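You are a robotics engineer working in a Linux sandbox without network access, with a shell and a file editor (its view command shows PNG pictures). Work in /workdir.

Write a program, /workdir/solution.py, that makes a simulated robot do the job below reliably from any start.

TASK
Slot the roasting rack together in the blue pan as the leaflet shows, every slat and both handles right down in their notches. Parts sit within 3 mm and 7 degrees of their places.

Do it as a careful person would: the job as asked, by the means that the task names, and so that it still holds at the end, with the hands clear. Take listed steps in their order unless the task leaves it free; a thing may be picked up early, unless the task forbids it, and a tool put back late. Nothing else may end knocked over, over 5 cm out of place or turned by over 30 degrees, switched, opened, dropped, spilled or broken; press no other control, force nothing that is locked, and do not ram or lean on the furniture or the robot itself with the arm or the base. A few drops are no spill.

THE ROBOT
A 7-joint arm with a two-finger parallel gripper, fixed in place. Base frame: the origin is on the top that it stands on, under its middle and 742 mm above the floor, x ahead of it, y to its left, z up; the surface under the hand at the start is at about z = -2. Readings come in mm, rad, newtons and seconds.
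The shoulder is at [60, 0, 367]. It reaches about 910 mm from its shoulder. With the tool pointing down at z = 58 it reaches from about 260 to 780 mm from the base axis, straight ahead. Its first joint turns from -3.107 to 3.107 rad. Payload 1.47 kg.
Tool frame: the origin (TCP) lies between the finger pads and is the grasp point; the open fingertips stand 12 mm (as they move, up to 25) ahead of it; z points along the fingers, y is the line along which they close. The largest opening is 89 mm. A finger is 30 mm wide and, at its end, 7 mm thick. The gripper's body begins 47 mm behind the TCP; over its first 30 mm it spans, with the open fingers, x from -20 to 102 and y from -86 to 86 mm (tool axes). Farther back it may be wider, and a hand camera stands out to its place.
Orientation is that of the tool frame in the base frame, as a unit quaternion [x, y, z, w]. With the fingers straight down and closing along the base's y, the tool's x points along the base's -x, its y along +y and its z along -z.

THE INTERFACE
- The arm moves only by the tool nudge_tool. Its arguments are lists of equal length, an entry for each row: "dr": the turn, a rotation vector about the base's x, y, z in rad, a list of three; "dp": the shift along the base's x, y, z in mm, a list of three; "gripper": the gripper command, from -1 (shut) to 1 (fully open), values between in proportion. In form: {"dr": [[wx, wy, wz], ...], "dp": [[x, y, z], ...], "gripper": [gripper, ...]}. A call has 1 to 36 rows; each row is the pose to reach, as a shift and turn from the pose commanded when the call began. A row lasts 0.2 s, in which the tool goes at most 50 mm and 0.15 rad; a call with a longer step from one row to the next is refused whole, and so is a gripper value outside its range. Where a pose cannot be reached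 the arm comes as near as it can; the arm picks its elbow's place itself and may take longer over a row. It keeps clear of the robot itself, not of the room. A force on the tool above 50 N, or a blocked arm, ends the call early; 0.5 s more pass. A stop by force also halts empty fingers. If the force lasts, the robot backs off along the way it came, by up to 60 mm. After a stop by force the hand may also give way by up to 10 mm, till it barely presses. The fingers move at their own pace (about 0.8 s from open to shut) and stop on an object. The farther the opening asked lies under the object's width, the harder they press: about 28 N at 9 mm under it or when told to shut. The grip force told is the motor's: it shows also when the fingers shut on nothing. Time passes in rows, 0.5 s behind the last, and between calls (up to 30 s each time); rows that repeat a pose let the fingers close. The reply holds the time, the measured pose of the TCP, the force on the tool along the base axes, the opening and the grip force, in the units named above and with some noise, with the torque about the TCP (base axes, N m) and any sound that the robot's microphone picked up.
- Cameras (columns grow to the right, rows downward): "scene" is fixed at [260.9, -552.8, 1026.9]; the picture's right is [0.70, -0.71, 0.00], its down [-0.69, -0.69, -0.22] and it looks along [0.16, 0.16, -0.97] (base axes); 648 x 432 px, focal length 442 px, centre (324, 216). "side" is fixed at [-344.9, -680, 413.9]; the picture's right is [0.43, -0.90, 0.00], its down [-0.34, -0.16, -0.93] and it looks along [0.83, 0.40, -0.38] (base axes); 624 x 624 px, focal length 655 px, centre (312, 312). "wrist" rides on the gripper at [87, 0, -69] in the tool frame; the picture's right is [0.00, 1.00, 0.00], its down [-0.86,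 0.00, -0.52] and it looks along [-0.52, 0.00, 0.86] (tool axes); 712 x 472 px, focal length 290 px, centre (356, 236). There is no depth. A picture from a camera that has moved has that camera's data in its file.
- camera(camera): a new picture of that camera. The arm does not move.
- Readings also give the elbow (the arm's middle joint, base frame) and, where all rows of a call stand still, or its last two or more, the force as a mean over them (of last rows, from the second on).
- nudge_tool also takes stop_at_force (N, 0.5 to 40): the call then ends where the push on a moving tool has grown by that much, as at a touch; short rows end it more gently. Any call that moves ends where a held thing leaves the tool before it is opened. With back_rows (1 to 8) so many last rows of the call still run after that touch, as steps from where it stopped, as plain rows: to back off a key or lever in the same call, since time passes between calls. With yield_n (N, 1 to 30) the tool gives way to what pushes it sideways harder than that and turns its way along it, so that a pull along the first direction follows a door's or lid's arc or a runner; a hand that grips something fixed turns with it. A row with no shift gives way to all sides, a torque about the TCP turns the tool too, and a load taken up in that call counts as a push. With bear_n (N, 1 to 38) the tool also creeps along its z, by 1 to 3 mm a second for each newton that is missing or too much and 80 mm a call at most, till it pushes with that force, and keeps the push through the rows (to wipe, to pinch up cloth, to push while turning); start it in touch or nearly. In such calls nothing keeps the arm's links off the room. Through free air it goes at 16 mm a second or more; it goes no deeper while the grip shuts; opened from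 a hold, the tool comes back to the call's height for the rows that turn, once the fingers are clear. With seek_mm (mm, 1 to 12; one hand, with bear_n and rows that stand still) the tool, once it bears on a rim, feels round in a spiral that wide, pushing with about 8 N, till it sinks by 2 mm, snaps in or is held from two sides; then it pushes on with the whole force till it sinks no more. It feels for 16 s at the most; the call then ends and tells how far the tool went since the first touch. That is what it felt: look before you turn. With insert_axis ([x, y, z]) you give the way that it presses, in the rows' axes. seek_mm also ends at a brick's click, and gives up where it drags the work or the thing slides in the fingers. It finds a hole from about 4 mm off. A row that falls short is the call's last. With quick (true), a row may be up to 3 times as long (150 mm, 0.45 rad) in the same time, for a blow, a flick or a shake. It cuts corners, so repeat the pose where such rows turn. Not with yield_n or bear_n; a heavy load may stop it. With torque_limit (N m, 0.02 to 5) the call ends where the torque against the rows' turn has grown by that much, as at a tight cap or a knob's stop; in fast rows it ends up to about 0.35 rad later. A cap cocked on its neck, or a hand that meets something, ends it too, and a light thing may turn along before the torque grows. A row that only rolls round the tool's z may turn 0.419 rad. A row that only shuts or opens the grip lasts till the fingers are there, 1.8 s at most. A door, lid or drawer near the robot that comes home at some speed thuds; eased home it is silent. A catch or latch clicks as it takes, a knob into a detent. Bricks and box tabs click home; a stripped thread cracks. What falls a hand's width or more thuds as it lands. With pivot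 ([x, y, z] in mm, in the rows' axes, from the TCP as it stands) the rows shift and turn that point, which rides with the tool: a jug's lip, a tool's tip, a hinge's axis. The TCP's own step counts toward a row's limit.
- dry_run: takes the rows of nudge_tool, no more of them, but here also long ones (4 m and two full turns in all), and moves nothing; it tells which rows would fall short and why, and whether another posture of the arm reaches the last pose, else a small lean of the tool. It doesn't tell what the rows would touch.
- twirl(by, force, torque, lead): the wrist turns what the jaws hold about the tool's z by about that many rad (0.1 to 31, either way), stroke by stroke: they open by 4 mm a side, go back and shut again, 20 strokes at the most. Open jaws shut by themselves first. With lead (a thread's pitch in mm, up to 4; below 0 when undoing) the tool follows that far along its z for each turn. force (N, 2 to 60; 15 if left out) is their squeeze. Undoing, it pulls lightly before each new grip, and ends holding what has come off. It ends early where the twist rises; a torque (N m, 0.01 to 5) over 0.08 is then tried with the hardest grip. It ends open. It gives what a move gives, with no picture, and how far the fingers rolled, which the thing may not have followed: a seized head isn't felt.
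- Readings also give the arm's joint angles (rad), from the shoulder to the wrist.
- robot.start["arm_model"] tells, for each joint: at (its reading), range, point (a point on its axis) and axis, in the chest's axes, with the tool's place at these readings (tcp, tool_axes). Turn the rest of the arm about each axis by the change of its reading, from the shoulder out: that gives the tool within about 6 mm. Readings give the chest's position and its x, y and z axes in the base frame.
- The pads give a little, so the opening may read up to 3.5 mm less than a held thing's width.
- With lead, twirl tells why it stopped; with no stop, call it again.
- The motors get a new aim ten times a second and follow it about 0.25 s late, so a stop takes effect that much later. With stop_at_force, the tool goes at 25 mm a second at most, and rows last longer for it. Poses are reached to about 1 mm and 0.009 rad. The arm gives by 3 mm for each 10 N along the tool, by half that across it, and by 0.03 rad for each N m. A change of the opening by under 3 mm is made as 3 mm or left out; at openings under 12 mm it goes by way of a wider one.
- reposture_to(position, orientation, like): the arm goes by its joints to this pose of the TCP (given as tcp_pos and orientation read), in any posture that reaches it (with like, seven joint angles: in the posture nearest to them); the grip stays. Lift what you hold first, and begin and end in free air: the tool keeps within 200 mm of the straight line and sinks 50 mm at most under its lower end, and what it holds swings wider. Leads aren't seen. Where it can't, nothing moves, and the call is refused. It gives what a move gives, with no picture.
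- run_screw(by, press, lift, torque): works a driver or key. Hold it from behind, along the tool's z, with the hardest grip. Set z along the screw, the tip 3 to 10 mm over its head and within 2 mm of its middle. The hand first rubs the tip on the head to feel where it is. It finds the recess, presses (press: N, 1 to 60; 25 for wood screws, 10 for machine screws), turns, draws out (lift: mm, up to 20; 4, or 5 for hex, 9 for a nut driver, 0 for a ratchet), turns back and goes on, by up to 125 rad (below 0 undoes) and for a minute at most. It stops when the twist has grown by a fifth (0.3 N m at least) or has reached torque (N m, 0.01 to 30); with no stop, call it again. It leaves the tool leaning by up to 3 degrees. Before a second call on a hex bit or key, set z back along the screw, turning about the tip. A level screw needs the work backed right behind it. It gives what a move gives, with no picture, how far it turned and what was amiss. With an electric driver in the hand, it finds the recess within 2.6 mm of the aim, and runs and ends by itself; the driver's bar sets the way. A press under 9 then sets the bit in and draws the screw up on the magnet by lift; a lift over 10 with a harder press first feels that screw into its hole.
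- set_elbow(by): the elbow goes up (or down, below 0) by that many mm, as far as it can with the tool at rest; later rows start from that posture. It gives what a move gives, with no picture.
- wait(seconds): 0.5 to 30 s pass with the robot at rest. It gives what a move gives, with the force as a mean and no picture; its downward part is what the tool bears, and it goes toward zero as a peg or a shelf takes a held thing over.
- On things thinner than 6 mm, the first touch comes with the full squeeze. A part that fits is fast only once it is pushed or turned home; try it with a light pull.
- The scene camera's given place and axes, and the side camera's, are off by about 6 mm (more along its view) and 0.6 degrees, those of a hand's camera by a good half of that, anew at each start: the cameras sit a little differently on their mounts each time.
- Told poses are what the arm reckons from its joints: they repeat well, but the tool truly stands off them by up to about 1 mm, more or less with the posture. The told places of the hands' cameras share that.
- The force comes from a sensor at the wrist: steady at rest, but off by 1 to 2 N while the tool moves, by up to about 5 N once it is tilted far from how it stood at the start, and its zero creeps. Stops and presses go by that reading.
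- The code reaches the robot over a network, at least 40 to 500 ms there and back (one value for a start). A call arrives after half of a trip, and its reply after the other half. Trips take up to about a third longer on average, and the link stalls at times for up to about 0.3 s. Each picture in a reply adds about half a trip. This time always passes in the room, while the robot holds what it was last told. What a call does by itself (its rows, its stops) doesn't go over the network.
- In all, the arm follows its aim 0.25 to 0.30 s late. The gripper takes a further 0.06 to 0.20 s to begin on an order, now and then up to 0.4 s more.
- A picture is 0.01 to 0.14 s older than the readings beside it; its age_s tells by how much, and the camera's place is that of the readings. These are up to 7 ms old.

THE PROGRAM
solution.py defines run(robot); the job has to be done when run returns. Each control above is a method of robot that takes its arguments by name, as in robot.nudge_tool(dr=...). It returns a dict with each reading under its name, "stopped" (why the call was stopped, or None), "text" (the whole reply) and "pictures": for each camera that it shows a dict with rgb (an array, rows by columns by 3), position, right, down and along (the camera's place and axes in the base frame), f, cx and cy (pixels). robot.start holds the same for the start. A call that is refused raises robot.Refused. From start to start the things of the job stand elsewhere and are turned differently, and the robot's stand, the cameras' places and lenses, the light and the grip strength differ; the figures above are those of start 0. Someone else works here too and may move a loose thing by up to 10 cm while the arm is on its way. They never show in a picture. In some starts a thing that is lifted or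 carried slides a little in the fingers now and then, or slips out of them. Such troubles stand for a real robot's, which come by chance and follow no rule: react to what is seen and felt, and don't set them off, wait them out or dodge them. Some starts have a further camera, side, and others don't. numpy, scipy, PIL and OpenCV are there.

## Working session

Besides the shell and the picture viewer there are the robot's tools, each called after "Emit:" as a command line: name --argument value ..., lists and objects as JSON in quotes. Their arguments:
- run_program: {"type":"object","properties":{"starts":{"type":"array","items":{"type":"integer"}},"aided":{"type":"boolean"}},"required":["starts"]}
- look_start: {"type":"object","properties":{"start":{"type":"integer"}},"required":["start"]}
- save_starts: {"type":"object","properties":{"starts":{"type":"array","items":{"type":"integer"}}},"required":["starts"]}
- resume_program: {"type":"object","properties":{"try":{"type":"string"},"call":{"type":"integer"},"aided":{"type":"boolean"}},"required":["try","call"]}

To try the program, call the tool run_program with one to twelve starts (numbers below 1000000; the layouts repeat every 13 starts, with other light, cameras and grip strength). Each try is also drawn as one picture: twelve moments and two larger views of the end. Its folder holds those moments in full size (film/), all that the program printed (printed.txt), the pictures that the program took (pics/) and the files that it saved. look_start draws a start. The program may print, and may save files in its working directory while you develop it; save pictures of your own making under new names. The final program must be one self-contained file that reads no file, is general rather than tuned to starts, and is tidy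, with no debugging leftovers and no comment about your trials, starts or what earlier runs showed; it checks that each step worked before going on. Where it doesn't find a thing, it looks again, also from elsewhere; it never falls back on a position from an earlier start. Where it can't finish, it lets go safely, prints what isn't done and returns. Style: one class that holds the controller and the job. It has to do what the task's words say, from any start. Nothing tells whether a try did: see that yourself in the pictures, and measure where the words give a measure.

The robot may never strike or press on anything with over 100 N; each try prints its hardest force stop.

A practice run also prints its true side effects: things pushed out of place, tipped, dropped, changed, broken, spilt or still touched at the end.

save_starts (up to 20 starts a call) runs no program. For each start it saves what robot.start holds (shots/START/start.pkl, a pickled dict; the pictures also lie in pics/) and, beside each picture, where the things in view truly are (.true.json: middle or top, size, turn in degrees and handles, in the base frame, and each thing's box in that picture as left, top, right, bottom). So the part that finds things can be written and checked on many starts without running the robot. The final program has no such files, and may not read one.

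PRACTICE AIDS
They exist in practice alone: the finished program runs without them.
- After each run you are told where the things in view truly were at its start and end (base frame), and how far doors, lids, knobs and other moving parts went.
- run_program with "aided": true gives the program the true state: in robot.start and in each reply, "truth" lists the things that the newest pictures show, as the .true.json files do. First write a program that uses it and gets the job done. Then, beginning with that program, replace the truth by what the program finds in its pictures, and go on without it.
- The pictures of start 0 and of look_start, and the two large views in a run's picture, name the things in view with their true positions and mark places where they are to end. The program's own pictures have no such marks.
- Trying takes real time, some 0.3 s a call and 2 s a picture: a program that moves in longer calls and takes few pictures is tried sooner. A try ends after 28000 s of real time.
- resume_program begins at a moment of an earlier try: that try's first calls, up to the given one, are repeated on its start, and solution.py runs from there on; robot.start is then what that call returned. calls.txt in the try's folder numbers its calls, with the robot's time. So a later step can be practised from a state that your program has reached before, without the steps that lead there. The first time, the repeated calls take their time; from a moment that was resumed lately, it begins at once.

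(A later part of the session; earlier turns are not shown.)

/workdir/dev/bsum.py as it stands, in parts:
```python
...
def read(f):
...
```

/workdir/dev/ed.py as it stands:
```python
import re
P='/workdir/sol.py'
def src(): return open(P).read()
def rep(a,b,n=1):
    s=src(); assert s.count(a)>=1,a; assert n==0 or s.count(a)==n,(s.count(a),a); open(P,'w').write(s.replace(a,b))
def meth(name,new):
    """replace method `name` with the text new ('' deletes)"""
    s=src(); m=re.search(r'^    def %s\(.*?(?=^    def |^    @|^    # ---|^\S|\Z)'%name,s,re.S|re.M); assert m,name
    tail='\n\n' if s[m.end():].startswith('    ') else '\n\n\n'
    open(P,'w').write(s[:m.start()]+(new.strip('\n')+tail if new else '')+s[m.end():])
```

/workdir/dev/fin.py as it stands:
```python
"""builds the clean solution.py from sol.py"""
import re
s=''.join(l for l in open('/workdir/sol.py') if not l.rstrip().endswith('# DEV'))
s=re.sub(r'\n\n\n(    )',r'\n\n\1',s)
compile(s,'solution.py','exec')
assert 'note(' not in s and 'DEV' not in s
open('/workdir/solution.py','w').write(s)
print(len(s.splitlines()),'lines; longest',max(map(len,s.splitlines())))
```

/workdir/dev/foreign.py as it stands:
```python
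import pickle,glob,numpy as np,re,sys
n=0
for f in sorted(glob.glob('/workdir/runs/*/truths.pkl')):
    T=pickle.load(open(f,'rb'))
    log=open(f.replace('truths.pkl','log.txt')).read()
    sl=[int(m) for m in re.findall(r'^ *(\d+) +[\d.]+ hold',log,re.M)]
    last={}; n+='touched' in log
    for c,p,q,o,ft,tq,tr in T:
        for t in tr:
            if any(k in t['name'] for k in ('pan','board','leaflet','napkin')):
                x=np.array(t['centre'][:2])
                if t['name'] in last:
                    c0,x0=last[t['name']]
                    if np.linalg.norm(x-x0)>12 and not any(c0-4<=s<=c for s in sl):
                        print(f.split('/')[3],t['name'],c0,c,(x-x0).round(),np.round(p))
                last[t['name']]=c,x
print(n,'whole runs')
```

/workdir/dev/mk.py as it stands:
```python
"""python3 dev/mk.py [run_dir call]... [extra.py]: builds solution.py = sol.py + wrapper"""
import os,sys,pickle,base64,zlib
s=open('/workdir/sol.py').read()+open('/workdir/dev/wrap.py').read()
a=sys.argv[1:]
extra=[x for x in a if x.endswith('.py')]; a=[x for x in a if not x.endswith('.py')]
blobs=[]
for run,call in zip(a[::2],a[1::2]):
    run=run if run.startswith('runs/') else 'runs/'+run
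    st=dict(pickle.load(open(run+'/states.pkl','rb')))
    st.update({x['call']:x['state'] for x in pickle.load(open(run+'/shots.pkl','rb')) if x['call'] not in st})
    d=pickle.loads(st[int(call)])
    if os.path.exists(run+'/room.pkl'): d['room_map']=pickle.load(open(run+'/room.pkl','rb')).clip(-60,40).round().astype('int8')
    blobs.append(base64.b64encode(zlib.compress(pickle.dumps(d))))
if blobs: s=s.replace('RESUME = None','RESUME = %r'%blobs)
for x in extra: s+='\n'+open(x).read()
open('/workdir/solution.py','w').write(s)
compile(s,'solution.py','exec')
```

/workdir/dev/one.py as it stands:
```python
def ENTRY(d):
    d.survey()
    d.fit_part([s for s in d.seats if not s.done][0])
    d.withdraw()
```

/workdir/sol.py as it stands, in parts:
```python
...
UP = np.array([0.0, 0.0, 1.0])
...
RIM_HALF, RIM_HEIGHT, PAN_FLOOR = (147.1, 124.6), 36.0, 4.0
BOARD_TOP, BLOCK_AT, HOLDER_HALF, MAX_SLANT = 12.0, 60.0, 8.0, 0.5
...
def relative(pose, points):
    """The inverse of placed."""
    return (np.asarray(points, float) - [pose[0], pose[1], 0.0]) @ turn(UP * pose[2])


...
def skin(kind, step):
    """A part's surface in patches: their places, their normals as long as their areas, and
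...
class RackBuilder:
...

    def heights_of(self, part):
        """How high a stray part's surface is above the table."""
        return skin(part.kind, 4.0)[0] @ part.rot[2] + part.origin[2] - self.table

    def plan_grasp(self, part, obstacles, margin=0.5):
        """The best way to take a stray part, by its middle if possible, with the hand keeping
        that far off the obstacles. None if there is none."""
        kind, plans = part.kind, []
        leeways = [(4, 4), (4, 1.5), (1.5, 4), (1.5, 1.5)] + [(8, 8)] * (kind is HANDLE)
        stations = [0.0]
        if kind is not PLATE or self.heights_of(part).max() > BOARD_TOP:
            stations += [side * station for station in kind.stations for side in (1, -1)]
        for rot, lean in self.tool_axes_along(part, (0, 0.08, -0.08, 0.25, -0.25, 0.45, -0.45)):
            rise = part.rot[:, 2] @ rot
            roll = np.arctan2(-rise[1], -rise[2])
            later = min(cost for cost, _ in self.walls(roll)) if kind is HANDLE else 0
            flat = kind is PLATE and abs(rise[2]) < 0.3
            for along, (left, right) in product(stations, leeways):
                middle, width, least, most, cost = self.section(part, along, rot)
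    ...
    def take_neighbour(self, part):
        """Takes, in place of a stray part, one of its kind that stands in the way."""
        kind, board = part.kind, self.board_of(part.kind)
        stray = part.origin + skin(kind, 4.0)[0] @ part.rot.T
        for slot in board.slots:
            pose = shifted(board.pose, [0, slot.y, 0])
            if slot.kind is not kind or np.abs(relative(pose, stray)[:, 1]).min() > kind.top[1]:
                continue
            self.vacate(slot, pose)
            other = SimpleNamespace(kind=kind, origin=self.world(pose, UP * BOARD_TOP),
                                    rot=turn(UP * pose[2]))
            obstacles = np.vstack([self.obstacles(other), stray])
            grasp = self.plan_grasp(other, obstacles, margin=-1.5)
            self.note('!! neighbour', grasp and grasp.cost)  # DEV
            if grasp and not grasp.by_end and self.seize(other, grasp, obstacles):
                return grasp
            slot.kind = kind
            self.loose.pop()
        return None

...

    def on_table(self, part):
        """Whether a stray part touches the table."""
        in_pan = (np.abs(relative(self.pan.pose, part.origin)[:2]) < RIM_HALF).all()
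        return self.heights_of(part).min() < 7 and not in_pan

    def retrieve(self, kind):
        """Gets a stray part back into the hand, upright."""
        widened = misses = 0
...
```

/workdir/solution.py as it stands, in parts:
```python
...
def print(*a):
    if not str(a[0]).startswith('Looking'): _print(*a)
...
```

Emit:
run_program --starts '[107,108,109,110,111,112,113,114,115,116,117,118]' --aided true

```text
start 107: the simulator could not run this start; take another

start 108: the program ran to its end; ended at 1771 s after 747 calls; force stops 0; side effects: none; picture: runs/047_start108/film.png
truly, at the start (base frame, mm): blue roasting pan middle [431.0, -364.0, 9.0], turned 168.0 degrees; notched plate middle [760.0, -383.0, 36.0], turned 92.0 degrees; notched plate middle [810.0, -382.0, 36.0], turned 92.0 degrees; red lifting handle middle [660.0, -386.0, 36.0], turned 92.0 degrees; steel slat middle [20.0, -368.0, 14.0], turned 90.0 degrees; steel slat middle [51.0, -368.0, 14.0], turned 90.0 degrees; steel slat middle [82.0, -368.0, 14.0], turned 90.0 degrees; steel slat middle [113.0, -368.0, 14.0], turned 90.0 degrees; steel slat middle [144.0, -368.0, 14.0], turned 90.0 degrees; steel slat middle [175.0, -367.0, 14.0], turned 90.0 degrees; steel slat middle [206.0, -367.0, 14.0], turned 90.0 degrees; red lifting handle middle [710.0, -384.0, 36.0], turned 92.0 degrees; slat board middle [113.0, -368.0, 1.0], turned 0.0 degrees
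truly, at the end (base frame, mm): blue roasting pan middle [425.0, -365.0, 9.0], turned 167.0 degrees; notched plate middle [332.0, -343.0, 28.0], turned 77.0 degrees; notched plate middle [517.0, -387.0, 28.0], turned 77.0 degrees; red lifting handle middle [662.0, -387.0, 36.0], turned 92.0 degrees; steel slat middle [301.0, -341.0, -3.0], turned 78.0 degrees; steel slat middle [408.0, -435.0, 47.0], turned -13.0 degrees; steel slat middle [436.0, -318.0, 41.0], turned 167.0 degrees; steel slat middle [413.0, -412.0, 41.0], turned 167.0 degrees; steel slat middle [430.0, -342.0, 36.0], turned 167.0 degrees; steel slat middle [419.0, -389.0, 36.0], turned 167.0 degrees; steel slat middle [425.0, -365.0, 30.0], turned 167.0 degrees; red lifting handle middle [708.0, -385.0, 36.0], turned 92.0 degrees; slat board middle [114.0, -364.0, 1.0], turned -1.0 degrees
Not done: a fallen slat could not be picked up. Still to go in: slat, handle, handle.
calls 747 clock 1771.3 cpu 392 | DROP plate far; slipped plate; shove [98.68 0.00 -5.62] 45.63; room; DROP slat ; slipped slat; DROP slat ; slipped slat; aside; DROP slat far; slipped slat; shove [-96.64 -0.00 -15.09] 111.40; shove [-94.57 -2.95 -29.13] 281.76; shove [-94.42 -3.05 -29.60] 282.34; shove [-94.15 -3.22 -30.40] 287.42; shove [94.06 3.27 30.66] 289.30; shove [94.28 3.14 30.02] 291.66; shove [94.29 3.13 29.99] 292.75; shove [94.26 3.15 30.07] 286.76; shove [94.20 3.19 30.26] 285.42; shove [94.17 3.21 30.36] 296.02; s

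start 109: the program ran to its end; ended at 981 s after 495 calls; force stops 0; side effects: none; picture: runs/047_start109/film.png
truly, at the start (base frame, mm): blue roasting pan middle [486.0, -314.0, 12.0], turned -75.0 degrees; notched plate middle [794.0, -286.0, 39.0], turned 93.0 degrees; notched plate middle [843.0, -283.0, 39.0], turned 93.0 degrees; red lifting handle middle [694.0, -290.0, 38.0], turned 93.0 degrees; steel slat middle [66.0, -286.0, 17.0], turned 92.0 degrees; steel slat middle [97.0, -285.0, 17.0], turned 92.0 degrees; steel slat middle [128.0, -284.0, 17.0], turned 92.0 degrees; steel slat middle [159.0, -282.0, 17.0], turned 92.0 degrees; steel slat middle [190.0, -281.0, 17.0], turned 92.0 degrees; steel slat middle [221.0, -280.0, 17.0], turned 92.0 degrees; steel slat middle [252.0, -278.0, 17.0], turned 92.0 degrees; red lifting handle middle [744.0, -288.0, 38.0], turned 93.0 degrees; slat board middle [159.0, -282.0, 4.0], turned 2.0 degrees
truly, at the end (base frame, mm): blue roasting pan middle [451.0, -359.0, 12.0], turned -75.0 degrees; notched plate middle [427.0, -267.0, 31.0], turned -165.0 degrees; notched plate middle [477.0, -450.0, 31.0], turned -165.0 degrees; red lifting handle middle [360.0, -384.0, 77.0], turned 105.0 degrees; steel slat middle [382.0, -377.0, 49.0], turned 105.0 degrees; steel slat middle [521.0, -339.0, 49.0], turned 105.0 degrees; steel slat middle [498.0, -346.0, 44.0], turned 105.0 degrees; steel slat middle [405.0, -371.0, 44.0], turned 105.0 degrees; steel slat middle [475.0, -352.0, 38.0], turned 105.0 degrees; steel slat middle [428.0, -365.0, 38.0], turned 105.0 degrees; steel slat middle [452.0, -359.0, 33.0], turned 105.0 degrees; red lifting handle middle [544.0, -333.0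, 77.0], turned 105.0 degrees; plate board middle [769.0, -281.0, 6.0], turned 3.0 degrees; rack leaflet middle [510.0, -12.0, 127.0], turned 4.0 degrees
The rack is slotted together.
calls 495 clock 981.2 cpu 80 | DROP slat ; slipped slat; DROP slat ; slipped slat; neighbour 26.41; DROP handle ; slipped handle; prop

start 110: the program ran to its end; ended at 1198 s after 575 calls; force stops 0; side effects: none; picture: runs/047_start110/film.png
truly, at the start (base frame, mm): blue roasting pan middle [439.0, 320.0, 9.0], turned 91.0 degrees; notched plate middle [504.0, 676.0, 36.0], turned 173.0 degrees; notched plate middle [510.0, 725.0, 36.0], turned 173.0 degrees; red lifting handle middle [491.0, 576.0, 36.0], turned 173.0 degrees; steel slat middle [424.0, -64.0, 14.0], turned 176.0 degrees; steel slat middle [426.0, -33.0, 14.0], turned 176.0 degrees; steel slat middle [428.0, -2.0, 14.0], turned 176.0 degrees; steel slat middle [430.0, 29.0, 14.0], turned 176.0 degrees; steel slat middle [432.0, 60.0, 14.0], turned 176.0 degrees; steel slat middle [435.0, 91.0, 14.0], turned 176.0 degrees; steel slat middle [437.0, 122.0, 14.0], turned 176.0 degrees; red lifting handle middle [497.0, 626.0, 36.0], turned 173.0 degrees; slat board middle [430.0, 29.0, 1.0], turned 86.0 degrees
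truly, at the end (base frame, mm): blue roasting pan middle [445.0, 316.0, 9.0], turned 93.0 degrees; notched plate middle [440.0, 410.0, 28.0], turned -177.0 degrees; notched plate middle [450.0, 221.0, 28.0], turned -177.0 degrees; red lifting handle middle [349.0, 311.0, 74.0], turned -87.0 degrees; steel slat middle [516.0, 318.0, 47.0], turned -87.0 degrees; steel slat middle [373.0, 312.0, 47.0], turned -87.0 degrees; steel slat middle [493.0, 318.0, 41.0], turned -87.0 degrees; steel slat middle [397.0, 313.0, 41.0], turned -87.0 degrees; steel slat middle [469.0, 317.0, 36.0], turned -87.0 degrees; steel slat middle [421.0, 314.0, 36.0], turned -87.0 degrees; steel slat middle [445.0, 316.0, 30.0], turned -87.0 degrees; red lifting handle middle [541.0, 320.0, 74.0], turned -87.0 degrees; plate board middle [499.0, 648.0, 3.0], turned 84.0 degrees; slat board middle [429.0, 28.0, 1.0], turned 87.0 degrees; rack leaflet middle [137.0, 403.0, 124.0], turned 94.0 degrees
The rack is slotted together.
calls 575 clock 1197.9 cpu 110 | DROP slat far; slipped slat; missed; DROP slat ; slipped slat; aside; DROP slat ; slipped slat; DROP handle ; slipped handle; prop

start 111: the program ran to its end; ended at 1201 s after 555 calls; force stops 0; side effects: none; picture: runs/047_start111/film.png
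truly, at the start (base frame, mm): blue roasting pan middle [488.0, -10.0, 16.0], turned 140.0 degrees; notched plate middle [267.0, 271.0, 43.0], turned -113.0 degrees; notched plate middle [221.0, 290.0, 43.0], turned -113.0 degrees; red lifting handle middle [359.0, 231.0, 43.0], turned -113.0 degrees; steel slat middle [797.0, -228.0, 21.0], turned -132.0 degrees; steel slat middle [774.0, -207.0, 21.0], turned -132.0 degrees; steel slat middle [751.0, -187.0, 21.0], turned -132.0 degrees; steel slat middle [728.0, -166.0, 21.0], turned -132.0 degrees; steel slat middle [705.0, -145.0, 21.0], turned -132.0 degrees; steel slat middle [682.0, -125.0, 21.0], turned -132.0 degrees; steel slat middle [659.0, -104.0, 21.0], turned -132.0 degrees; red lifting handle middle [313.0, 251.0, 43.0], turned -113.0 degrees; plate board middle [290.0, 261.0, 10.0], turned 157.0 degrees; rack leaflet middle [328.0, -236.0, 131.0], turned 139.0 degrees
truly, at the end (base frame, mm): blue roasting pan middle [487.0, -9.0, 16.0], turned 140.0 degrees; notched plate middle [560.0, -70.0, 35.0], turned -130.0 degrees; notched plate middle [414.0, 51.0, 35.0], turned -130.0 degrees; red lifting handle middle [426.0, -84.0, 81.0], turned 140.0 degrees; steel slat middle [533.0, 46.0, 54.0], turned 140.0 degrees; steel slat middle [441.0, -65.0, 54.0], turned 140.0 degrees; steel slat middle [518.0, 27.0, 48.0], turned 140.0 degrees; steel slat middle [457.0, -46.0, 48.0], turned 140.0 degrees; steel slat middle [502.0, 9.0, 43.0], turned 140.0 degrees; steel slat middle [471.0, -28.0, 43.0], turned 140.0 degrees; steel slat middle [487.0, -9.0, 37.0], turned 140.0 degrees; red lifting handle middle [548.0, 64.0, 81.0], turned 140.0 degrees; slat board middle [726.0, -167.0, 8.0], turned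 137.0 degrees; rack leaflet middle [328.0, -236.0, 131.0], turned 139.0 degrees; plate board middle [291.0, 256.0, 10.0], turned 157.0 degrees
The rack is slotted together.
calls 555 clock 1200.9 cpu 177 | DROP plate ; slipped plate; neighbour 0.44; tug 65.20 [-0.20 0.20 -1.60] [0.00 0.00 0.00]; slipped plate; slipped plate; DROP slat far; slipped slat; aside; DROP slat ; slipped slat

start 112: the program ran to its end; ended at 1289 s after 625 calls; force stops 0; side effects: none; picture: runs/047_start112/film.png
truly, at the start (base frame, mm): blue roasting pan middle [207.0, -387.0, 12.0], turned 85.0 degrees; notched plate middle [319.0, -70.0, 39.0], turned 174.0 degrees; notched plate middle [324.0, -20.0, 39.0], turned 174.0 degrees; red lifting handle middle [309.0, -169.0, 39.0], turned 174.0 degrees; steel slat middle [194.0, -773.0, 17.0], turned 173.0 degrees; steel slat middle [198.0, -742.0, 17.0], turned 173.0 degrees; steel slat middle [201.0, -711.0, 17.0], turned 173.0 degrees; steel slat middle [205.0, -681.0, 17.0], turned 173.0 degrees; steel slat middle [209.0, -650.0, 17.0], turned 173.0 degrees; steel slat middle [213.0, -619.0, 17.0], turned 173.0 degrees; steel slat middle [216.0, -588.0, 17.0], turned 173.0 degrees; red lifting handle middle [314.0, -120.0, 39.0], turned 174.0 degrees; rack leaflet middle [-62.0, -356.0, 127.0], turned 77.0 degrees; slat board middle [205.0, -681.0, 4.0], turned 83.0 degrees
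truly, at the end (base frame, mm): blue roasting pan middle [207.0, -399.0, 12.0], turned 85.0 degrees; notched plate middle [198.0, -493.0, 31.0], turned 175.0 degrees; notched plate middle [215.0, -304.0, 31.0], turned 175.0 degrees; red lifting handle middle [112.0, -389.0, 77.0], turned 85.0 degrees; steel slat middle [279.0, -405.0, 50.0], turned 85.0 degrees; steel slat middle [136.0, -391.0, 50.0], turned 85.0 degrees; steel slat middle [255.0, -403.0, 44.0], turned 85.0 degrees; steel slat middle [159.0, -394.0, 44.0], turned 85.0 degrees; steel slat middle [231.0, -401.0, 39.0], turned 85.0 degrees; steel slat middle [183.0, -396.0, 39.0], turned 85.0 degrees; steel slat middle [207.0, -399.0, 33.0], turned 85.0 degrees; red lifting handle middle [418.0, -336.0, -1.0], turned 86.0 degrees; plate board middle [318.0, -99.0, 6.0], turned 84.0 degrees; blue napkin middle [301.0, 230.0, 14.0], its own corners [[252.0, 129.0, -5.0], [212.0, 248.0, -4.0], [398.0, 299.0, -4.0], [318.0, 238.0, 38.0]], 24% lying open
Not done: the fingers cannot get at a fallen handle. Still to go in: handle.
calls 625 clock 1289.1 cpu 198 | DROP plate far; slipped plate; neighbour 1.68; shove [75.51 2.33 -23.11] 123.76; slipped plate; aside; DROP slat ; slipped slat; DROP slat ; slipped slat; DROP handle far; slipped handle; pressed -3.92 0.00; pressed -3.92 0.00

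start 113: the program ran to its end; ended at 908 s after 509 calls; force stops 0; side effects: none; picture: runs/047_start113/film.png
truly, at the start (base frame, mm): blue roasting pan middle [217.0, 526.0, 9.0], turned 91.0 degrees; notched plate middle [235.0, 871.0, 36.0], turned 171.0 degrees; notched plate middle [243.0, 920.0, 36.0], turned 171.0 degrees; red lifting handle middle [219.0, 772.0, 36.0], turned 171.0 degrees; steel slat middle [288.0, 133.0, 14.0], turned -169.0 degrees; steel slat middle [282.0, 163.0, 14.0], turned -169.0 degrees; steel slat middle [276.0, 194.0, 14.0], turned -169.0 degrees; steel slat middle [270.0, 224.0, 14.0], turned -169.0 degrees; steel slat middle [264.0, 255.0, 14.0], turned -169.0 degrees; steel slat middle [258.0, 285.0, 14.0], turned -169.0 degrees; steel slat middle [252.0, 315.0, 14.0], turned -169.0 degrees; red lifting handle middle [227.0, 821.0, 36.0], turned 171.0 degrees; slat board middle [270.0, 224.0, 1.0], turned 101.0 degrees; rack leaflet middle [-76.0, 490.0, 124.0], turned 91.0 degrees
truly, at the end (base frame, mm): blue roasting pan middle [222.0, 528.0, 9.0], turned 91.0 degrees; notched plate middle [220.0, 623.0, 28.0], turned -179.0 degrees; notched plate middle [224.0, 433.0, 28.0], turned -179.0 degrees; red lifting handle middle [126.0, 525.0, 74.0], turned -89.0 degrees; steel slat middle [294.0, 529.0, 47.0], turned -89.0 degrees; steel slat middle [150.0, 526.0, 47.0], turned -89.0 degrees; steel slat middle [270.0, 528.0, 41.0], turned -89.0 degrees; steel slat middle [174.0, 526.0, 41.0], turned -89.0 degrees; steel slat middle [246.0, 528.0, 36.0], turned -89.0 degrees; steel slat middle [198.0, 527.0, 36.0], turned -89.0 degrees; steel slat middle [222.0, 527.0, 30.0], turned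 -89.0 degrees; red lifting handle middle [318.0, 530.0, 74.0], turned -89.0 degrees; plate board middle [228.0, 843.0, 3.0], turned 80.0 degrees; rack leaflet middle [-76.0, 490.0, 124.0], turned 91.0 degrees; slat board middle [272.0, 220.0, 1.0], turned 101.0 degrees
The rack is slotted together.
calls 509 clock 907.5 cpu 50 | SHORT [232.50 544.10 191.50] row 13 (row 13: the arm is stretched; short by 20.0 mm and 0.122 rad); short [232.50 544.10 191.50] [219.92 604.04 191.70] [1.11 1.32 0.92 0.48 2.25 -1.51 -1.87]; DROP handle far; slipped handle; prop

start 114: the program ran to its end; ended at 813 s after 462 calls; force stops 0; side effects: none; picture: runs/047_start114/film.png
truly, at the start (base frame, mm): blue roasting pan middle [598.0, 47.0, 13.0], turned 135.0 degrees; notched plate middle [796.0, 293.0, 40.0], turned 143.0 degrees; notched plate middle [826.0, 333.0, 40.0], turned 143.0 degrees; red lifting handle middle [735.0, 213.0, 40.0], turned 143.0 degrees; steel slat middle [287.0, -218.0, 18.0], turned 136.0 degrees; steel slat middle [308.0, -196.0, 18.0], turned 136.0 degrees; steel slat middle [330.0, -173.0, 18.0], turned 136.0 degrees; steel slat middle [351.0, -151.0, 18.0], turned 136.0 degrees; steel slat middle [372.0, -128.0, 18.0], turned 136.0 degrees; steel slat middle [394.0, -106.0, 18.0], turned 136.0 degrees; steel slat middle [415.0, -83.0, 18.0], turned 136.0 degrees; red lifting handle middle [765.0, 253.0, 40.0], turned 143.0 degrees; slat board middle [351.0, -151.0, 5.0], turned 46.0 degrees
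truly, at the end (base frame, mm): blue roasting pan middle [596.0, 43.0, 13.0], turned 135.0 degrees; notched plate middle [529.0, 111.0, 32.0], turned -135.0 degrees; notched plate middle [664.0, -24.0, 32.0], turned -135.0 degrees; red lifting handle middle [665.0, 111.0, 78.0], turned 135.0 degrees; steel slat middle [647.0, 94.0, 51.0], turned 135.0 degrees; steel slat middle [545.0, -8.0, 51.0], turned 135.0 degrees; steel slat middle [630.0, 77.0, 45.0], turned 135.0 degrees; steel slat middle [562.0, 9.0, 45.0], turned 135.0 degrees; steel slat middle [613.0, 60.0, 40.0], turned 135.0 degrees; steel slat middle [579.0, 26.0, 40.0], turned 135.0 degrees; steel slat middle [597.0, 44.0, 34.0], turned 135.0 degrees; red lifting handle middle [529.0, -25.0, 78.0], turned 135.0 degrees; plate board middle [781.0, 274.0, 7.0], turned 53.0 degrees; rack leaflet middle [357.0, 310.0, 128.0], turned 35.0 degrees
solution.py:1561: RuntimeWarning: invalid value encountered in arccos
  return middle, kind.thick, 4.0, FINGERTIP, 10 * np.arccos(-rise[2])
The rack is slotted together.
calls 462 clock 813.2 cpu 61 | DROP handle ; slipped handle; neighbour 6.95; prop

start 115: the program ran to its end; ended at 1064 s after 519 calls; force stops 0; side effects: none; picture: runs/047_start115/film.png
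truly, at the start (base frame, mm): blue roasting pan middle [450.0, -365.0, 12.0], turned 5.0 degrees; notched plate middle [751.0, -271.0, 39.0], turned 92.0 degrees; notched plate middle [801.0, -270.0, 39.0], turned 92.0 degrees; red lifting handle middle [651.0, -274.0, 39.0], turned 92.0 degrees; steel slat middle [31.0, -337.0, 17.0], turned 91.0 degrees; steel slat middle [62.0, -336.0, 17.0], turned 91.0 degrees; steel slat middle [93.0, -335.0, 17.0], turned 91.0 degrees; steel slat middle [124.0, -334.0, 17.0], turned 91.0 degrees; steel slat middle [155.0, -334.0, 17.0], turned 91.0 degrees; steel slat middle [186.0, -333.0, 17.0], turned 91.0 degrees; steel slat middle [217.0, -332.0, 17.0], turned 91.0 degrees; red lifting handle middle [701.0, -273.0, 39.0], turned 92.0 degrees; slat board middle [124.0, -334.0, 4.0], turned 1.0 degrees; rack leaflet middle [461.0, -24.0, 127.0], turned 10.0 degrees
truly, at the end (base frame, mm): blue roasting pan middle [450.0, -370.0, 12.0], turned 5.0 degrees; notched plate middle [545.0, -362.0, 31.0], turned 95.0 degrees; notched plate middle [355.0, -378.0, 31.0], turned 95.0 degrees; red lifting handle middle [441.0, -274.0, 77.0], turned -175.0 degrees; steel slat middle [456.0, -442.0, 50.0], turned -175.0 degrees; steel slat middle [444.0, -298.0, 50.0], turned -175.0 degrees; steel slat middle [454.0, -418.0, 44.0], turned -175.0 degrees; steel slat middle [446.0, -323.0, 44.0], turned -175.0 degrees; steel slat middle [452.0, -394.0, 39.0], turned -175.0 degrees; steel slat middle [448.0, -347.0, 39.0], turned -175.0 degrees; steel slat middle [450.0, -370.0, 33.0], turned -175.0 degrees; red lifting handle middle [458.0, -466.0, 77.0], turned -175.0 degrees; plate board middle [730.0, -271.0, 6.0], turned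 1.0 degrees; rack leaflet middle [461.0, -24.0, 127.0], turned 10.0 degrees
The rack is slotted together.
calls 519 clock 1064.2 cpu 104 | DROP plate far; slipped plate; aside; DROP plate far; slipped plate; DROP slat ; slipped slat

start 116: the simulator could not run this start; take another

start 117: the program ran to its end; ended at 2650 s after 1142 calls; force stops 0; side effects: none; picture: runs/047_start117/film.png
truly, at the start (base frame, mm): blue roasting pan middle [456.0, -351.0, 9.0], turned -10.0 degrees; notched plate middle [771.0, -346.0, 36.0], turned 87.0 degrees; notched plate middle [821.0, -348.0, 36.0], turned 87.0 degrees; red lifting handle middle [672.0, -341.0, 35.0], turned 87.0 degrees; steel slat middle [43.0, -311.0, 14.0], turned 93.0 degrees; steel slat middle [74.0, -309.0, 14.0], turned 93.0 degrees; steel slat middle [105.0, -307.0, 14.0], turned 93.0 degrees; steel slat middle [136.0, -306.0, 14.0], turned 93.0 degrees; steel slat middle [167.0, -304.0, 14.0], turned 93.0 degrees; steel slat middle [198.0, -303.0, 14.0], turned 93.0 degrees; steel slat middle [229.0, -301.0, 14.0], turned 93.0 degrees; red lifting handle middle [722.0, -343.0, 35.0], turned 87.0 degrees; rack leaflet middle [490.0, -50.0, 123.0], turned -1.0 degrees
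truly, at the end (base frame, mm): blue roasting pan middle [448.0, -355.0, 9.0], turned -10.0 degrees; notched plate middle [354.0, -338.0, 28.0], turned 80.0 degrees; notched plate middle [542.0, -370.0, 28.0], turned 80.0 degrees; red lifting handle middle [431.0, -449.0, 73.0], turned 170.0 degrees; steel slat middle [460.0, -284.0, 46.0], turned 170.0 degrees; steel slat middle [435.0, -425.0, 46.0], turned -10.0 degrees; steel slat middle [456.0, -307.0, 41.0], turned 170.0 degrees; steel slat middle [439.0, -401.0, 41.0], turned 170.0 degrees; steel slat middle [452.0, -330.0, 35.0], turned 170.0 degrees; steel slat middle [443.0, -378.0, 35.0], turned 170.0 degrees; steel slat middle [448.0, -354.0, 30.0], turned 170.0 degrees; red lifting handle middle [464.0, -260.0, 73.0], turned 170.0 degrees; rack leaflet middle [490.0, -50.0, 123.0], turned -1.0 degrees; plate board middle [751.0, -337.0, 3.0], turned -3.0 degrees; slat board middle [134.0, -306.0, 1.0], turned 3.0 degrees
The rack is slotted together.
calls 1142 clock 2650.3 cpu 316 | DROP plate far; slipped plate; missed; DROP slat far; slipped slat; room; DROP slat ; slipped slat; DROP slat ; slipped slat; aside; slipped slat; slipped slat; slipped slat; DROP handle far; slipped handle; DROP handle far; slipped handle; prop

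start 118: the program ran to its end; ended at 1300 s after 585 calls; force stops 0; side effects: none; picture: runs/047_start118/film.png
truly, at the start (base frame, mm): blue roasting pan middle [279.0, -357.0, 15.0], turned 95.0 degrees; notched plate middle [345.0, -6.0, 42.0], turned 171.0 degrees; notched plate middle [353.0, 43.0, 42.0], turned 171.0 degrees; red lifting handle middle [329.0, -105.0, 42.0], turned 171.0 degrees; steel slat middle [283.0, -745.0, 20.0], turned 178.0 degrees; steel slat middle [284.0, -714.0, 20.0], turned 178.0 degrees; steel slat middle [285.0, -683.0, 20.0], turned 178.0 degrees; steel slat middle [287.0, -652.0, 20.0], turned 178.0 degrees; steel slat middle [288.0, -621.0, 20.0], turned 178.0 degrees; steel slat middle [289.0, -590.0, 20.0], turned 178.0 degrees; steel slat middle [291.0, -560.0, 20.0], turned 178.0 degrees; red lifting handle middle [337.0, -55.0, 42.0], turned 171.0 degrees; plate board middle [341.0, -31.0, 9.0], turned 81.0 degrees
truly, at the end (base frame, mm): blue roasting pan middle [282.0, -353.0, 15.0], turned 95.0 degrees; notched plate middle [273.0, -258.0, 34.0], turned -175.0 degrees; notched plate middle [290.0, -447.0, 34.0], turned -175.0 degrees; red lifting handle middle [186.0, -362.0, 80.0], turned 95.0 degrees; steel slat middle [354.0, -347.0, 53.0], turned 95.0 degrees; steel slat middle [210.0, -359.0, 53.0], turned 95.0 degrees; steel slat middle [330.0, -349.0, 47.0], turned 95.0 degrees; steel slat middle [234.0, -357.0, 47.0], turned 95.0 degrees; steel slat middle [306.0, -351.0, 42.0], turned 95.0 degrees; steel slat middle [258.0, -355.0, 42.0], turned 95.0 degrees; steel slat middle [282.0, -353.0, 36.0], turned 95.0 degrees; red lifting handle middle [378.0, -345.0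, 80.0], turned 95.0 degrees; slat board middle [282.0, -656.0, 7.0], turned 87.0 degrees; rack leaflet middle [11.0, -369.0, 130.0], turned 86.0 degrees; plate board middle [342.0, -30.0, 9.0], turned 81.0 degrees
The rack is slotted together.
calls 585 clock 1300.0 cpu 130 | DROP plate far; slipped plate; slipped plate; DROP slat ; slipped slat; DROP slat ; slipped slat; DROP slat ; slipped slat; aside; DROP handle far; slipped handle
```

```bash
cd /workdir; cat > dev/p.py <<'E'
from ed import *
rep('10 * np.arccos(-rise[2])','10 * np.arccos(np.clip(-rise[2], -1, 1))')
E
cd dev && python3 p.py; cd ..; python3 dev/foreign.py 047_start109 | cut -c1-200 | head; dev/lg 047_start112 | grep -v elbow | tail -48 | cut -c1-170
```

```text
008_start2 blue roasting pan 158 159 [24. -3.] [ 433. -203.   97.]
016_start0 rack leaflet 130 131 [-3. 17.] [ 585. -134.   60.]
016_start0 rack leaflet 140 142 [-1. 17.] [ 518. -100.   91.]
016_start0 rack leaflet 142 143 [-1. 18.] [ 518. -100.   58.]
016_start0 rack leaflet 152 154 [-1. 15.] [568. -56.  91.]
016_start0 rack leaflet 154 155 [-3. 16.] [570. -56.  58.]
016_start0 rack leaflet 166 167 [-6. 17.] [588. -15.  58.]
016_start0 rack leaflet 176 178 [-5. 14.] [590.  25.  92.]
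016_start0 rack leaflet 178 179 [-5. 13.] [590.  26.  57.]
016_start0 rack leaflet 188 190 [-3. 12.] [586.  67.  93.]
509 TRUE SHIFT [-0.42 -5.47 182.3 70] 41.6
510 !! slipped handle
510 --- SEARCH handle
520 outlined 0.94
520 TRUE part err [-0.25 -0.58 2.38] yaw 0.80 tilt 68.2 69 z 15.8
520 seize [318.8 -89.9 30.8] [0 -0.01 0] 30 0 68.2 9.31 25.6
523 down [-0.05 -0.16 -0.42] [-1.30 0 2.80]
524 shut 14 [-0.40 0.80 -0.30]
527 TRUE SHIFT [0.71 23.1 24.4 52] 13.6
529 arc 1 [-0.20 -0.10 -1.80] [0.05 -0.04 0.04]
530 TRUE SHIFT [0.55 23.1 25.9 50] 14
530 arc 0.88 [1.80 -0.30 -1.80] [0.30 0.03 0.22]
531 TRUE SHIFT [1.93 21.2 28.2 45] 14
531 arc 0.75 [3 0.40 -1] [0.19 -0.04 0.28]
532 TRUE SHIFT [3.01 18.6 31.9 39] 14
532 arc 0.62 [2.80 0.90 -1.30] [0.29 -0.08 0.34]
533 TRUE SHIFT [4.81 15.7 34.1 32] 14
533 arc 0.50 [2.60 -0.50 -1.20] [0.22 -0.13 0.25]
534 TRUE SHIFT [5.57 12.6 36.3 27] 14
534 arc 0.38 [3 0.20 -1.20] [0.26 -0.06 0.27]
535 TRUE SHIFT [7.86 9.03 38.1 23] 14
535 arc 0.25 [2.80 0.10 -0.90] [0.31 -0.12 0.26]
536 TRUE SHIFT [7.20 4.83 38.6 18] 14
536 arc 0.12 [3.20 1.50 -0.60] [0.36 -0.24 0.29]
537 TRUE SHIFT [7.67 0.88 40.1 16] 14
537 arc 0 [3.50 0.50 -0.90] [0.34 -0.24 0.28]
557 TRUE SHIFT [7.27 2.54 39.7 16] 14
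558 first gap 1.83
569 !! pressed -3.92 0
573 !! pressed -3.92 0
574 --- SEARCH handle
582 outlined 1.23
582 TRUE part err [-0.63 -0.28 0.66] yaw 0.83 tilt 153.3 152 z 30.1
582 TRUE seat [-1.03 28 -26.7] 0 pan [-3.38 0.91]
583 === REARRANGE
585 slide slat board [318.6 -492.4 32.5] [272.3 -596.1 32.5] [[0 0 0] 0.58] 14
591 hold 14 [1.90 1 -0.20]
593 slid 14 [0 0.10 -0.50] [0.05 -0.02 0.04] [-1.89 -4.24 -0.20]
594 relaxed [-0.60 -0.70 -0.30] [-1.59 -4.04 -0.40]
600 slide pan [277.5 -285.6 56.5] [204.7 -399.7 56.5] [[0 0 0] 0.74] 3
604 hold 2.80 [-2.50 0.70 -0.80]
606 slid 3.20 [3.90 7.50 1.70] [0.10 -0.02 -0.16] [1.35 0.11 -0.20]
607 relaxed [-0.20 1.10 0.30] [1.85 0.71 0.20]
613 slide plate board [380.8 -79 32.5] [369.3 -177.6 32.5] [[0 0 0] 1.41] 14
617 hold 14 [-0.20 0 -0.50]
619 slid 14 [-0.30 1.10 -0.40] [-0.09 -0.01 -0.12] [-0.57 -4.52 -0.30]
620 relaxed [-0.30 0.50 -0.40] [-0.57 -4.42 -0.10]
624 === REARRANGE
```

```bash
cd /workdir && cat > dev/p.py <<'E'
from ed import *
meth('on_table','''
    def on_table(self, part):
        """Whether a stray part touches the table."""
        points = self.surface_of(part)
        low = relative(self.pan.pose, points[points[:, 2] < 7])
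        return 2 * (np.abs(low[:, :2]) > RIM_HALF).any(1).sum() > len(low)
''')
meth('heights_of','''
    def surface_of(self, part):
        """Points on a stray part, with their heights above the table."""
        return part.origin + skin(part.kind, 4.0)[0] @ part.rot.T - UP * self.table
''')
rep('self.heights_of(part).max() > BOARD_TOP','self.surface_of(part)[:, 2].max() > BOARD_TOP')
rep('stray = part.origin + skin(kind, 4.0)[0] @ part.rot.T','stray = self.surface_of(part) + UP * self.table')
E
cd dev && python3 p.py; cd ..; grep -n heights_of sol.py; python3 dev/foreign.py | grep 047_ | cut -c1-200 | head -5; sed -n '/    def line_up/,/    def fit_part/p' sol.py
```

```text
047_start108 blue roasting pan 492 493 [12. 17.] [ 152. -486.   29.]
047_start108 blue roasting pan 507 508 [8. 9.] [ 154. -466.   27.]
047_start109 blue roasting pan 11 12 [-29. -47.] [ 487. -314.   38.]
    def line_up(self, seat):
        """Carries the part over its seat, with a close look at the pan's rim on the way."""
        kind = seat.kind
        ahead = RIM_HALF[kind is PLATE] - 8 - self.camera_ahead() - self.off_grip[0]
        for _ in range(4):
            point, rot = self.grip_pose(kind, self.seat_pose(seat), seat.at[2] + 50)
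            self.travel(point + ahead * rot[:, 0], rot, self.headroom() + kind.grip)
            if self.fit_rim([self.look()], (8, 4, 2)):
                self.move(*self.grip_pose(kind, self.seat_pose(seat), seat.at[2] + 45), step=25)
                return
            self.inspect(self.pan)
        raise Unfinished("a %s cannot be lined up with the pan" % kind.name)

    def headroom(self):
        """The height at which a carried part's lower edge clears everything. A plate that is
        held by one end droops."""
        handle_in = any(seat.done and seat.kind is HANDLE for seat in self.seats)
        droops = self.held is PLATE and abs(self.off_grip[0]) > 30
        return HEADROOM + 38 * handle_in + 130 * droops

    def wiggle(self, reach):
        """Rubs the held part to and fro under a light push, so that it drops into its joints."""
        middle, rot = np.array([*self.aim[:2], self.tool()[0][2] - 2.0]), self.aim_rot
        strokes = np.sin(np.arange(1, 9) * np.pi / 4)
        shifts = [np.zeros(3)] + [reach * stroke * rot @ heading(angle)
                                  for angle in np.radians([0, 90, 45, 135]) for stroke in strokes]
        self.follow([(middle + shift, rot) for shift in shifts])

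    def feel_for_notches(self, height, highest):
        """Sets a handle down at places side by side till it sinks into the plates' notches, for
        rubbing would only swing it aside. False if it doesn't."""
        across = self.aim_rot[:, 1]
        middle, inward = self.aim, across * np.sign((self.pan.pose - self.aim)[:2] @ across[:2])
        for shift in 2.4 * np.array([1, -1, 0, 2, 3, -2, -3]):
            clear = height + max(highest, HANDLE.entry) + 14
            self.move(np.array([*self.aim[:2], clear]), step=10)
            self.move(np.array([*(middle + shift * inward)[:2], clear]))
            gap = self.touch_down(height, beyond=6, force=6)
            self.note('!! peck', shift, gap)  # DEV
            if -4.5 < gap < max(highest - 5, HANDLE.entry - 4):
                return True
            highest = max(highest, gap)
        return False

    def work_in(self, seat):
        """Lowers the held part into its joints till it sinks no more; the hand ends too high if
        the part has sagged in the fingers. False if the part hasn't entered them."""
        height = self.table + seat.at[2] + seat.kind.grip + self.off_grip[2]
        self.move(np.array([*self.aim[:2], height + seat.kind.entry + 4]), step=4, stop_at_force=4)
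        gap = self.touch_down(height, beyond=6, force=6)
        self.note('first gap', gap)  # DEV
        if seat.kind is HANDLE and not -2.2 < gap < HANDLE.entry - 4:
            if not self.feel_for_notches(height, gap):
                return False
            gap = self.tool()[0][2] - height
        reaches = [3.0, 5.0]
        while gap > 2.0 and reaches:
            self.wiggle(reaches[0])
            before, gap = gap, self.touch_down(height, beyond=6, force=6)
            self.note('!! wiggle', reaches[0], before, gap)  # DEV
            if before - gap < 1.5:
                reaches = reaches[1:] if gap > 6 else []
        return seat.kind is HANDLE or (gap > -5 and (gap < seat.kind.entry - 2 or self.caught()))

    def caught(self):
        """Whether the held part, lifted a little, is kept from going sideways by its joints."""
        depth, across, pushes = self.tool()[0][2], self.aim_rot[:, 1], []
        middle = np.array([*self.aim[:2], depth + 3.0])
        self.move(middle)
        for side in (1, -1):
            self.move(middle + 2.0 * side * across, step=2)
            pushes.append(self.load()[:3] @ across)
        self.move(middle)
        self.touch_down(depth, beyond=3, force=6)
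        self.note('!! caught', pushes)  # DEV
        return pushes[1] - pushes[0] > 2.2

    def ease(self, tare):
        """Gives way to the joints' push on the held part, so that it won't jump when let go."""
        self.move(np.array([*self.aim[:2], self.tool()[0][2] - 1.0]))
        for _ in range(3):
            push = self.load() - tare
            give = np.clip(0.3 * push[:3] * [1, 1, 0], -1.0, 1.0)
            twist = np.clip(0.03 * push[5], -0.008, 0.008)
            self.note('strain', push[:3] @ self.aim_rot, push[3:] @ self.aim_rot)  # DEV
            if np.linalg.norm(give) < 0.4 and abs(twist) < 0.003:
                return
            self.move(self.aim + give, turn(UP * twist) @ self.aim_rot)

    def insert(self, seat):
        """Sets the held part into its seat and lets go. True if it is right down."""
        for _ in range(3):
            self.line_up(seat)
            tare = self.load()
            if self.work_in(seat):
                self.ease(tare)
                self.let_go(seat)
                return all(self.press_home(seat, *probe) for probe in seat.kind.probes)
            self.move(self.aim + UP * 50, step=10)
        self.lay_aside()
        return False

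    def over(self, seat, along=0.0):
        """The tool's pose with the fingertips a little above the part in a seat."""
        pose = self.seat_pose(seat)
        height = seat.at[2] + seat.kind.crown + FINGERTIP + 14
        return self.world(pose, [along, 0, height]), upright(pose[2])

    def let_go(self, seat):
        self.forget_hold()
        self.set_jaws(seat.kind.thick + 11)
        rise = seat.kind.crown + FINGERTIP - seat.kind.grip + 12
        self.move(self.aim + UP * max(rise, self.over(seat)[0][2] - self.aim[2]), step=12)

    def press_home(self, seat, along, height):
        """Presses on the part's upper edge with one fingertip, or with the other if that finds
        nothing. True if the edge is as low as it should be."""
        above, rot = self.over(seat, along)
        edge = np.array([*above[:2], self.table + seat.at[2] + height])
        rot = leaned(rot, edge, FINGERTIP)
        self.jaws = 0.0
        for aside in (3.5, -3.5):
            home = edge + rot @ [0, aside, -FINGERTIP]
            point = np.array([*home[:2], max(above[2], self.aim[2])])
            self.move(point, rot, dwell=2)
            gap = self.touch_down(home[2], beyond=4, force=10)
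            self.note('pressed' if abs(gap) < 2 else '!! pressed', gap, np.arccos(-rot[2, 2].clip(-1, 1)))  # DEV
            self.move(point, step=12)
            if gap > -3.0:
                return gap < 2.7
        return False

    def straighten(self, seat):
        """Looks whether a seated handle leans in its notches. If so, the fingers close in on
        its red grip, short of squeezing it, so that it settles upright."""
        for _ in range(6):
            self.jaws = HANDLE.jaws
            point, rot = self.over(seat, RIM_HALF[0] - 10 - self.camera_ahead())
            self.travel(within(point, NEAREST, farthest(point[2])), rot, height=0.0)
            view = self.look()
            if not self.fit_rim([view], (6, 2)):
                view = self.inspect(self.pan)
            pose = self.seat_pose(seat)
            offset = self.red_offset(view, pose, seat.at[2])
            self.note('upright', offset)  # DEV
            if offset is not None and abs(offset) < 3.0:
                return
            self.note('!! pinch', offset)  # DEV
            red, rot = self.grip_pose(HANDLE, pose, seat.at[2])
            rot = leaned(rot, red, 45)
            self.travel(red - 45 * rot[:, 2], rot, height=170.0)
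            if not self.move(red - 10 * rot[:, 2], step=5, stop_at_force=8):
                self.jaws = HANDLE.thick + 2.5
                self.move(self.aim, dwell=5)
                self.set_jaws(HANDLE.thick + 11)
            self.move(red - 45 * rot[:, 2], step=12)
        raise Unfinished("a handle does not stand upright")

    def fit_part(self, seat):
```

```bash
cd /workdir && python3 dev/mk.py 047_start112 574 dev/one.py
```

```text
(no output)
```

Emit:
resume_program --try "047_start112" --call 574 --aided true

```text
start 112: the program ran to its end; ended at 1648 s after 199 calls; force stops 0; side effects: none; picture: runs/048_start112/film.png
truly, at the start (base frame, mm): blue roasting pan middle [207.0, -387.0, 12.0], turned 85.0 degrees; notched plate middle [319.0, -70.0, 39.0], turned 174.0 degrees; notched plate middle [324.0, -20.0, 39.0], turned 174.0 degrees; red lifting handle middle [309.0, -169.0, 39.0], turned 174.0 degrees; steel slat middle [194.0, -773.0, 17.0], turned 173.0 degrees; steel slat middle [198.0, -742.0, 17.0], turned 173.0 degrees; steel slat middle [201.0, -711.0, 17.0], turned 173.0 degrees; steel slat middle [205.0, -681.0, 17.0], turned 173.0 degrees; steel slat middle [209.0, -650.0, 17.0], turned 173.0 degrees; steel slat middle [213.0, -619.0, 17.0], turned 173.0 degrees; steel slat middle [216.0, -588.0, 17.0], turned 173.0 degrees; red lifting handle middle [314.0, -120.0, 39.0], turned 174.0 degrees; rack leaflet middle [-62.0, -356.0, 127.0], turned 77.0 degrees; slat board middle [205.0, -681.0, 4.0], turned 83.0 degrees
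truly, at the end (base frame, mm): blue roasting pan middle [277.0, -226.0, 12.0], turned 85.0 degrees; notched plate middle [269.0, -321.0, 31.0], turned 175.0 degrees; notched plate middle [285.0, -132.0, 31.0], turned 175.0 degrees; red lifting handle middle [179.0, -218.0, 77.0], turned 85.0 degrees; steel slat middle [349.0, -233.0, 50.0], turned 85.0 degrees; steel slat middle [206.0, -220.0, 50.0], turned 85.0 degrees; steel slat middle [325.0, -231.0, 44.0], turned 85.0 degrees; steel slat middle [230.0, -222.0, 44.0], turned 85.0 degrees; steel slat middle [301.0, -229.0, 39.0], turned 85.0 degrees; steel slat middle [254.0, -225.0, 39.0], turned 85.0 degrees; steel slat middle [277.0, -227.0, 33.0], turned 85.0 degrees; red lifting handle middle [373.0, -234.0, 77.0], turned 85.0 degrees; plate board middle [330.0, 29.0, 6.0], turned 86.0 degrees; slat board middle [243.0, -640.0, 4.0], turned 85.0 degrees; rack leaflet middle [-62.0, -356.0, 127.0], turned 77.0 degrees
calls 199 clock 1647.5 cpu 101 | missed; room; room; missed; prop
```

```bash
cd /workdir && cp sol.py dev/sol_v10.py && python3 dev/fin.py && grep -n "#" solution.py | grep -v -- "-----" ; grep -n -i -E "open\(|pickle|truth|trial|start [0-9]" solution.py; python3 - <<'E'
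import ast,re
s=open('/workdir/solution.py').read(); t=ast.parse(s)
names=[n.name for n in ast.walk(t) if isinstance(n,(ast.FunctionDef,ast.ClassDef))]
names+=[x.id for n in t.body if isinstance(n,ast.Assign) for x in ast.walk(n.targets[0]) if isinstance(x,ast.Name)]
print([n for n in names if len(re.findall(r'\b%s\b'%n,s))<2])
for f in ast.walk(t):
    if isinstance(f,ast.FunctionDef):
        st={n.id for n in ast.walk(f) if isinstance(n,ast.Name) and isinstance(n.ctx,ast.Store)}|{a.arg for a in f.args.args}
        ld={n.id for n in ast.walk(f) if isinstance(n,ast.Name) and isinstance(n.ctx,ast.Load)}
        if st-ld-{'_'}: print(f.name,st-ld-{'_'})
E
```

```text
1917 lines; longest 100
19:# The arm and the hand.
28:# The pan, the boards and the parts.
36:# half: half length; top: height of the upper edge at the middle and at the end; crown: where
37:# shut fingertips land on the middle; grip: height of the TCP; entry: depth of the joint;
38:# balance: height of the centre of mass; stations: how far off its middle it may be taken;
39:# probes: where it is pressed home (along, height).
50:# How a fallen part may lie off the place where it left the hand: along, across, over the floor,
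51:# yaw and pitch.
['__init__']
match {'score'}
```

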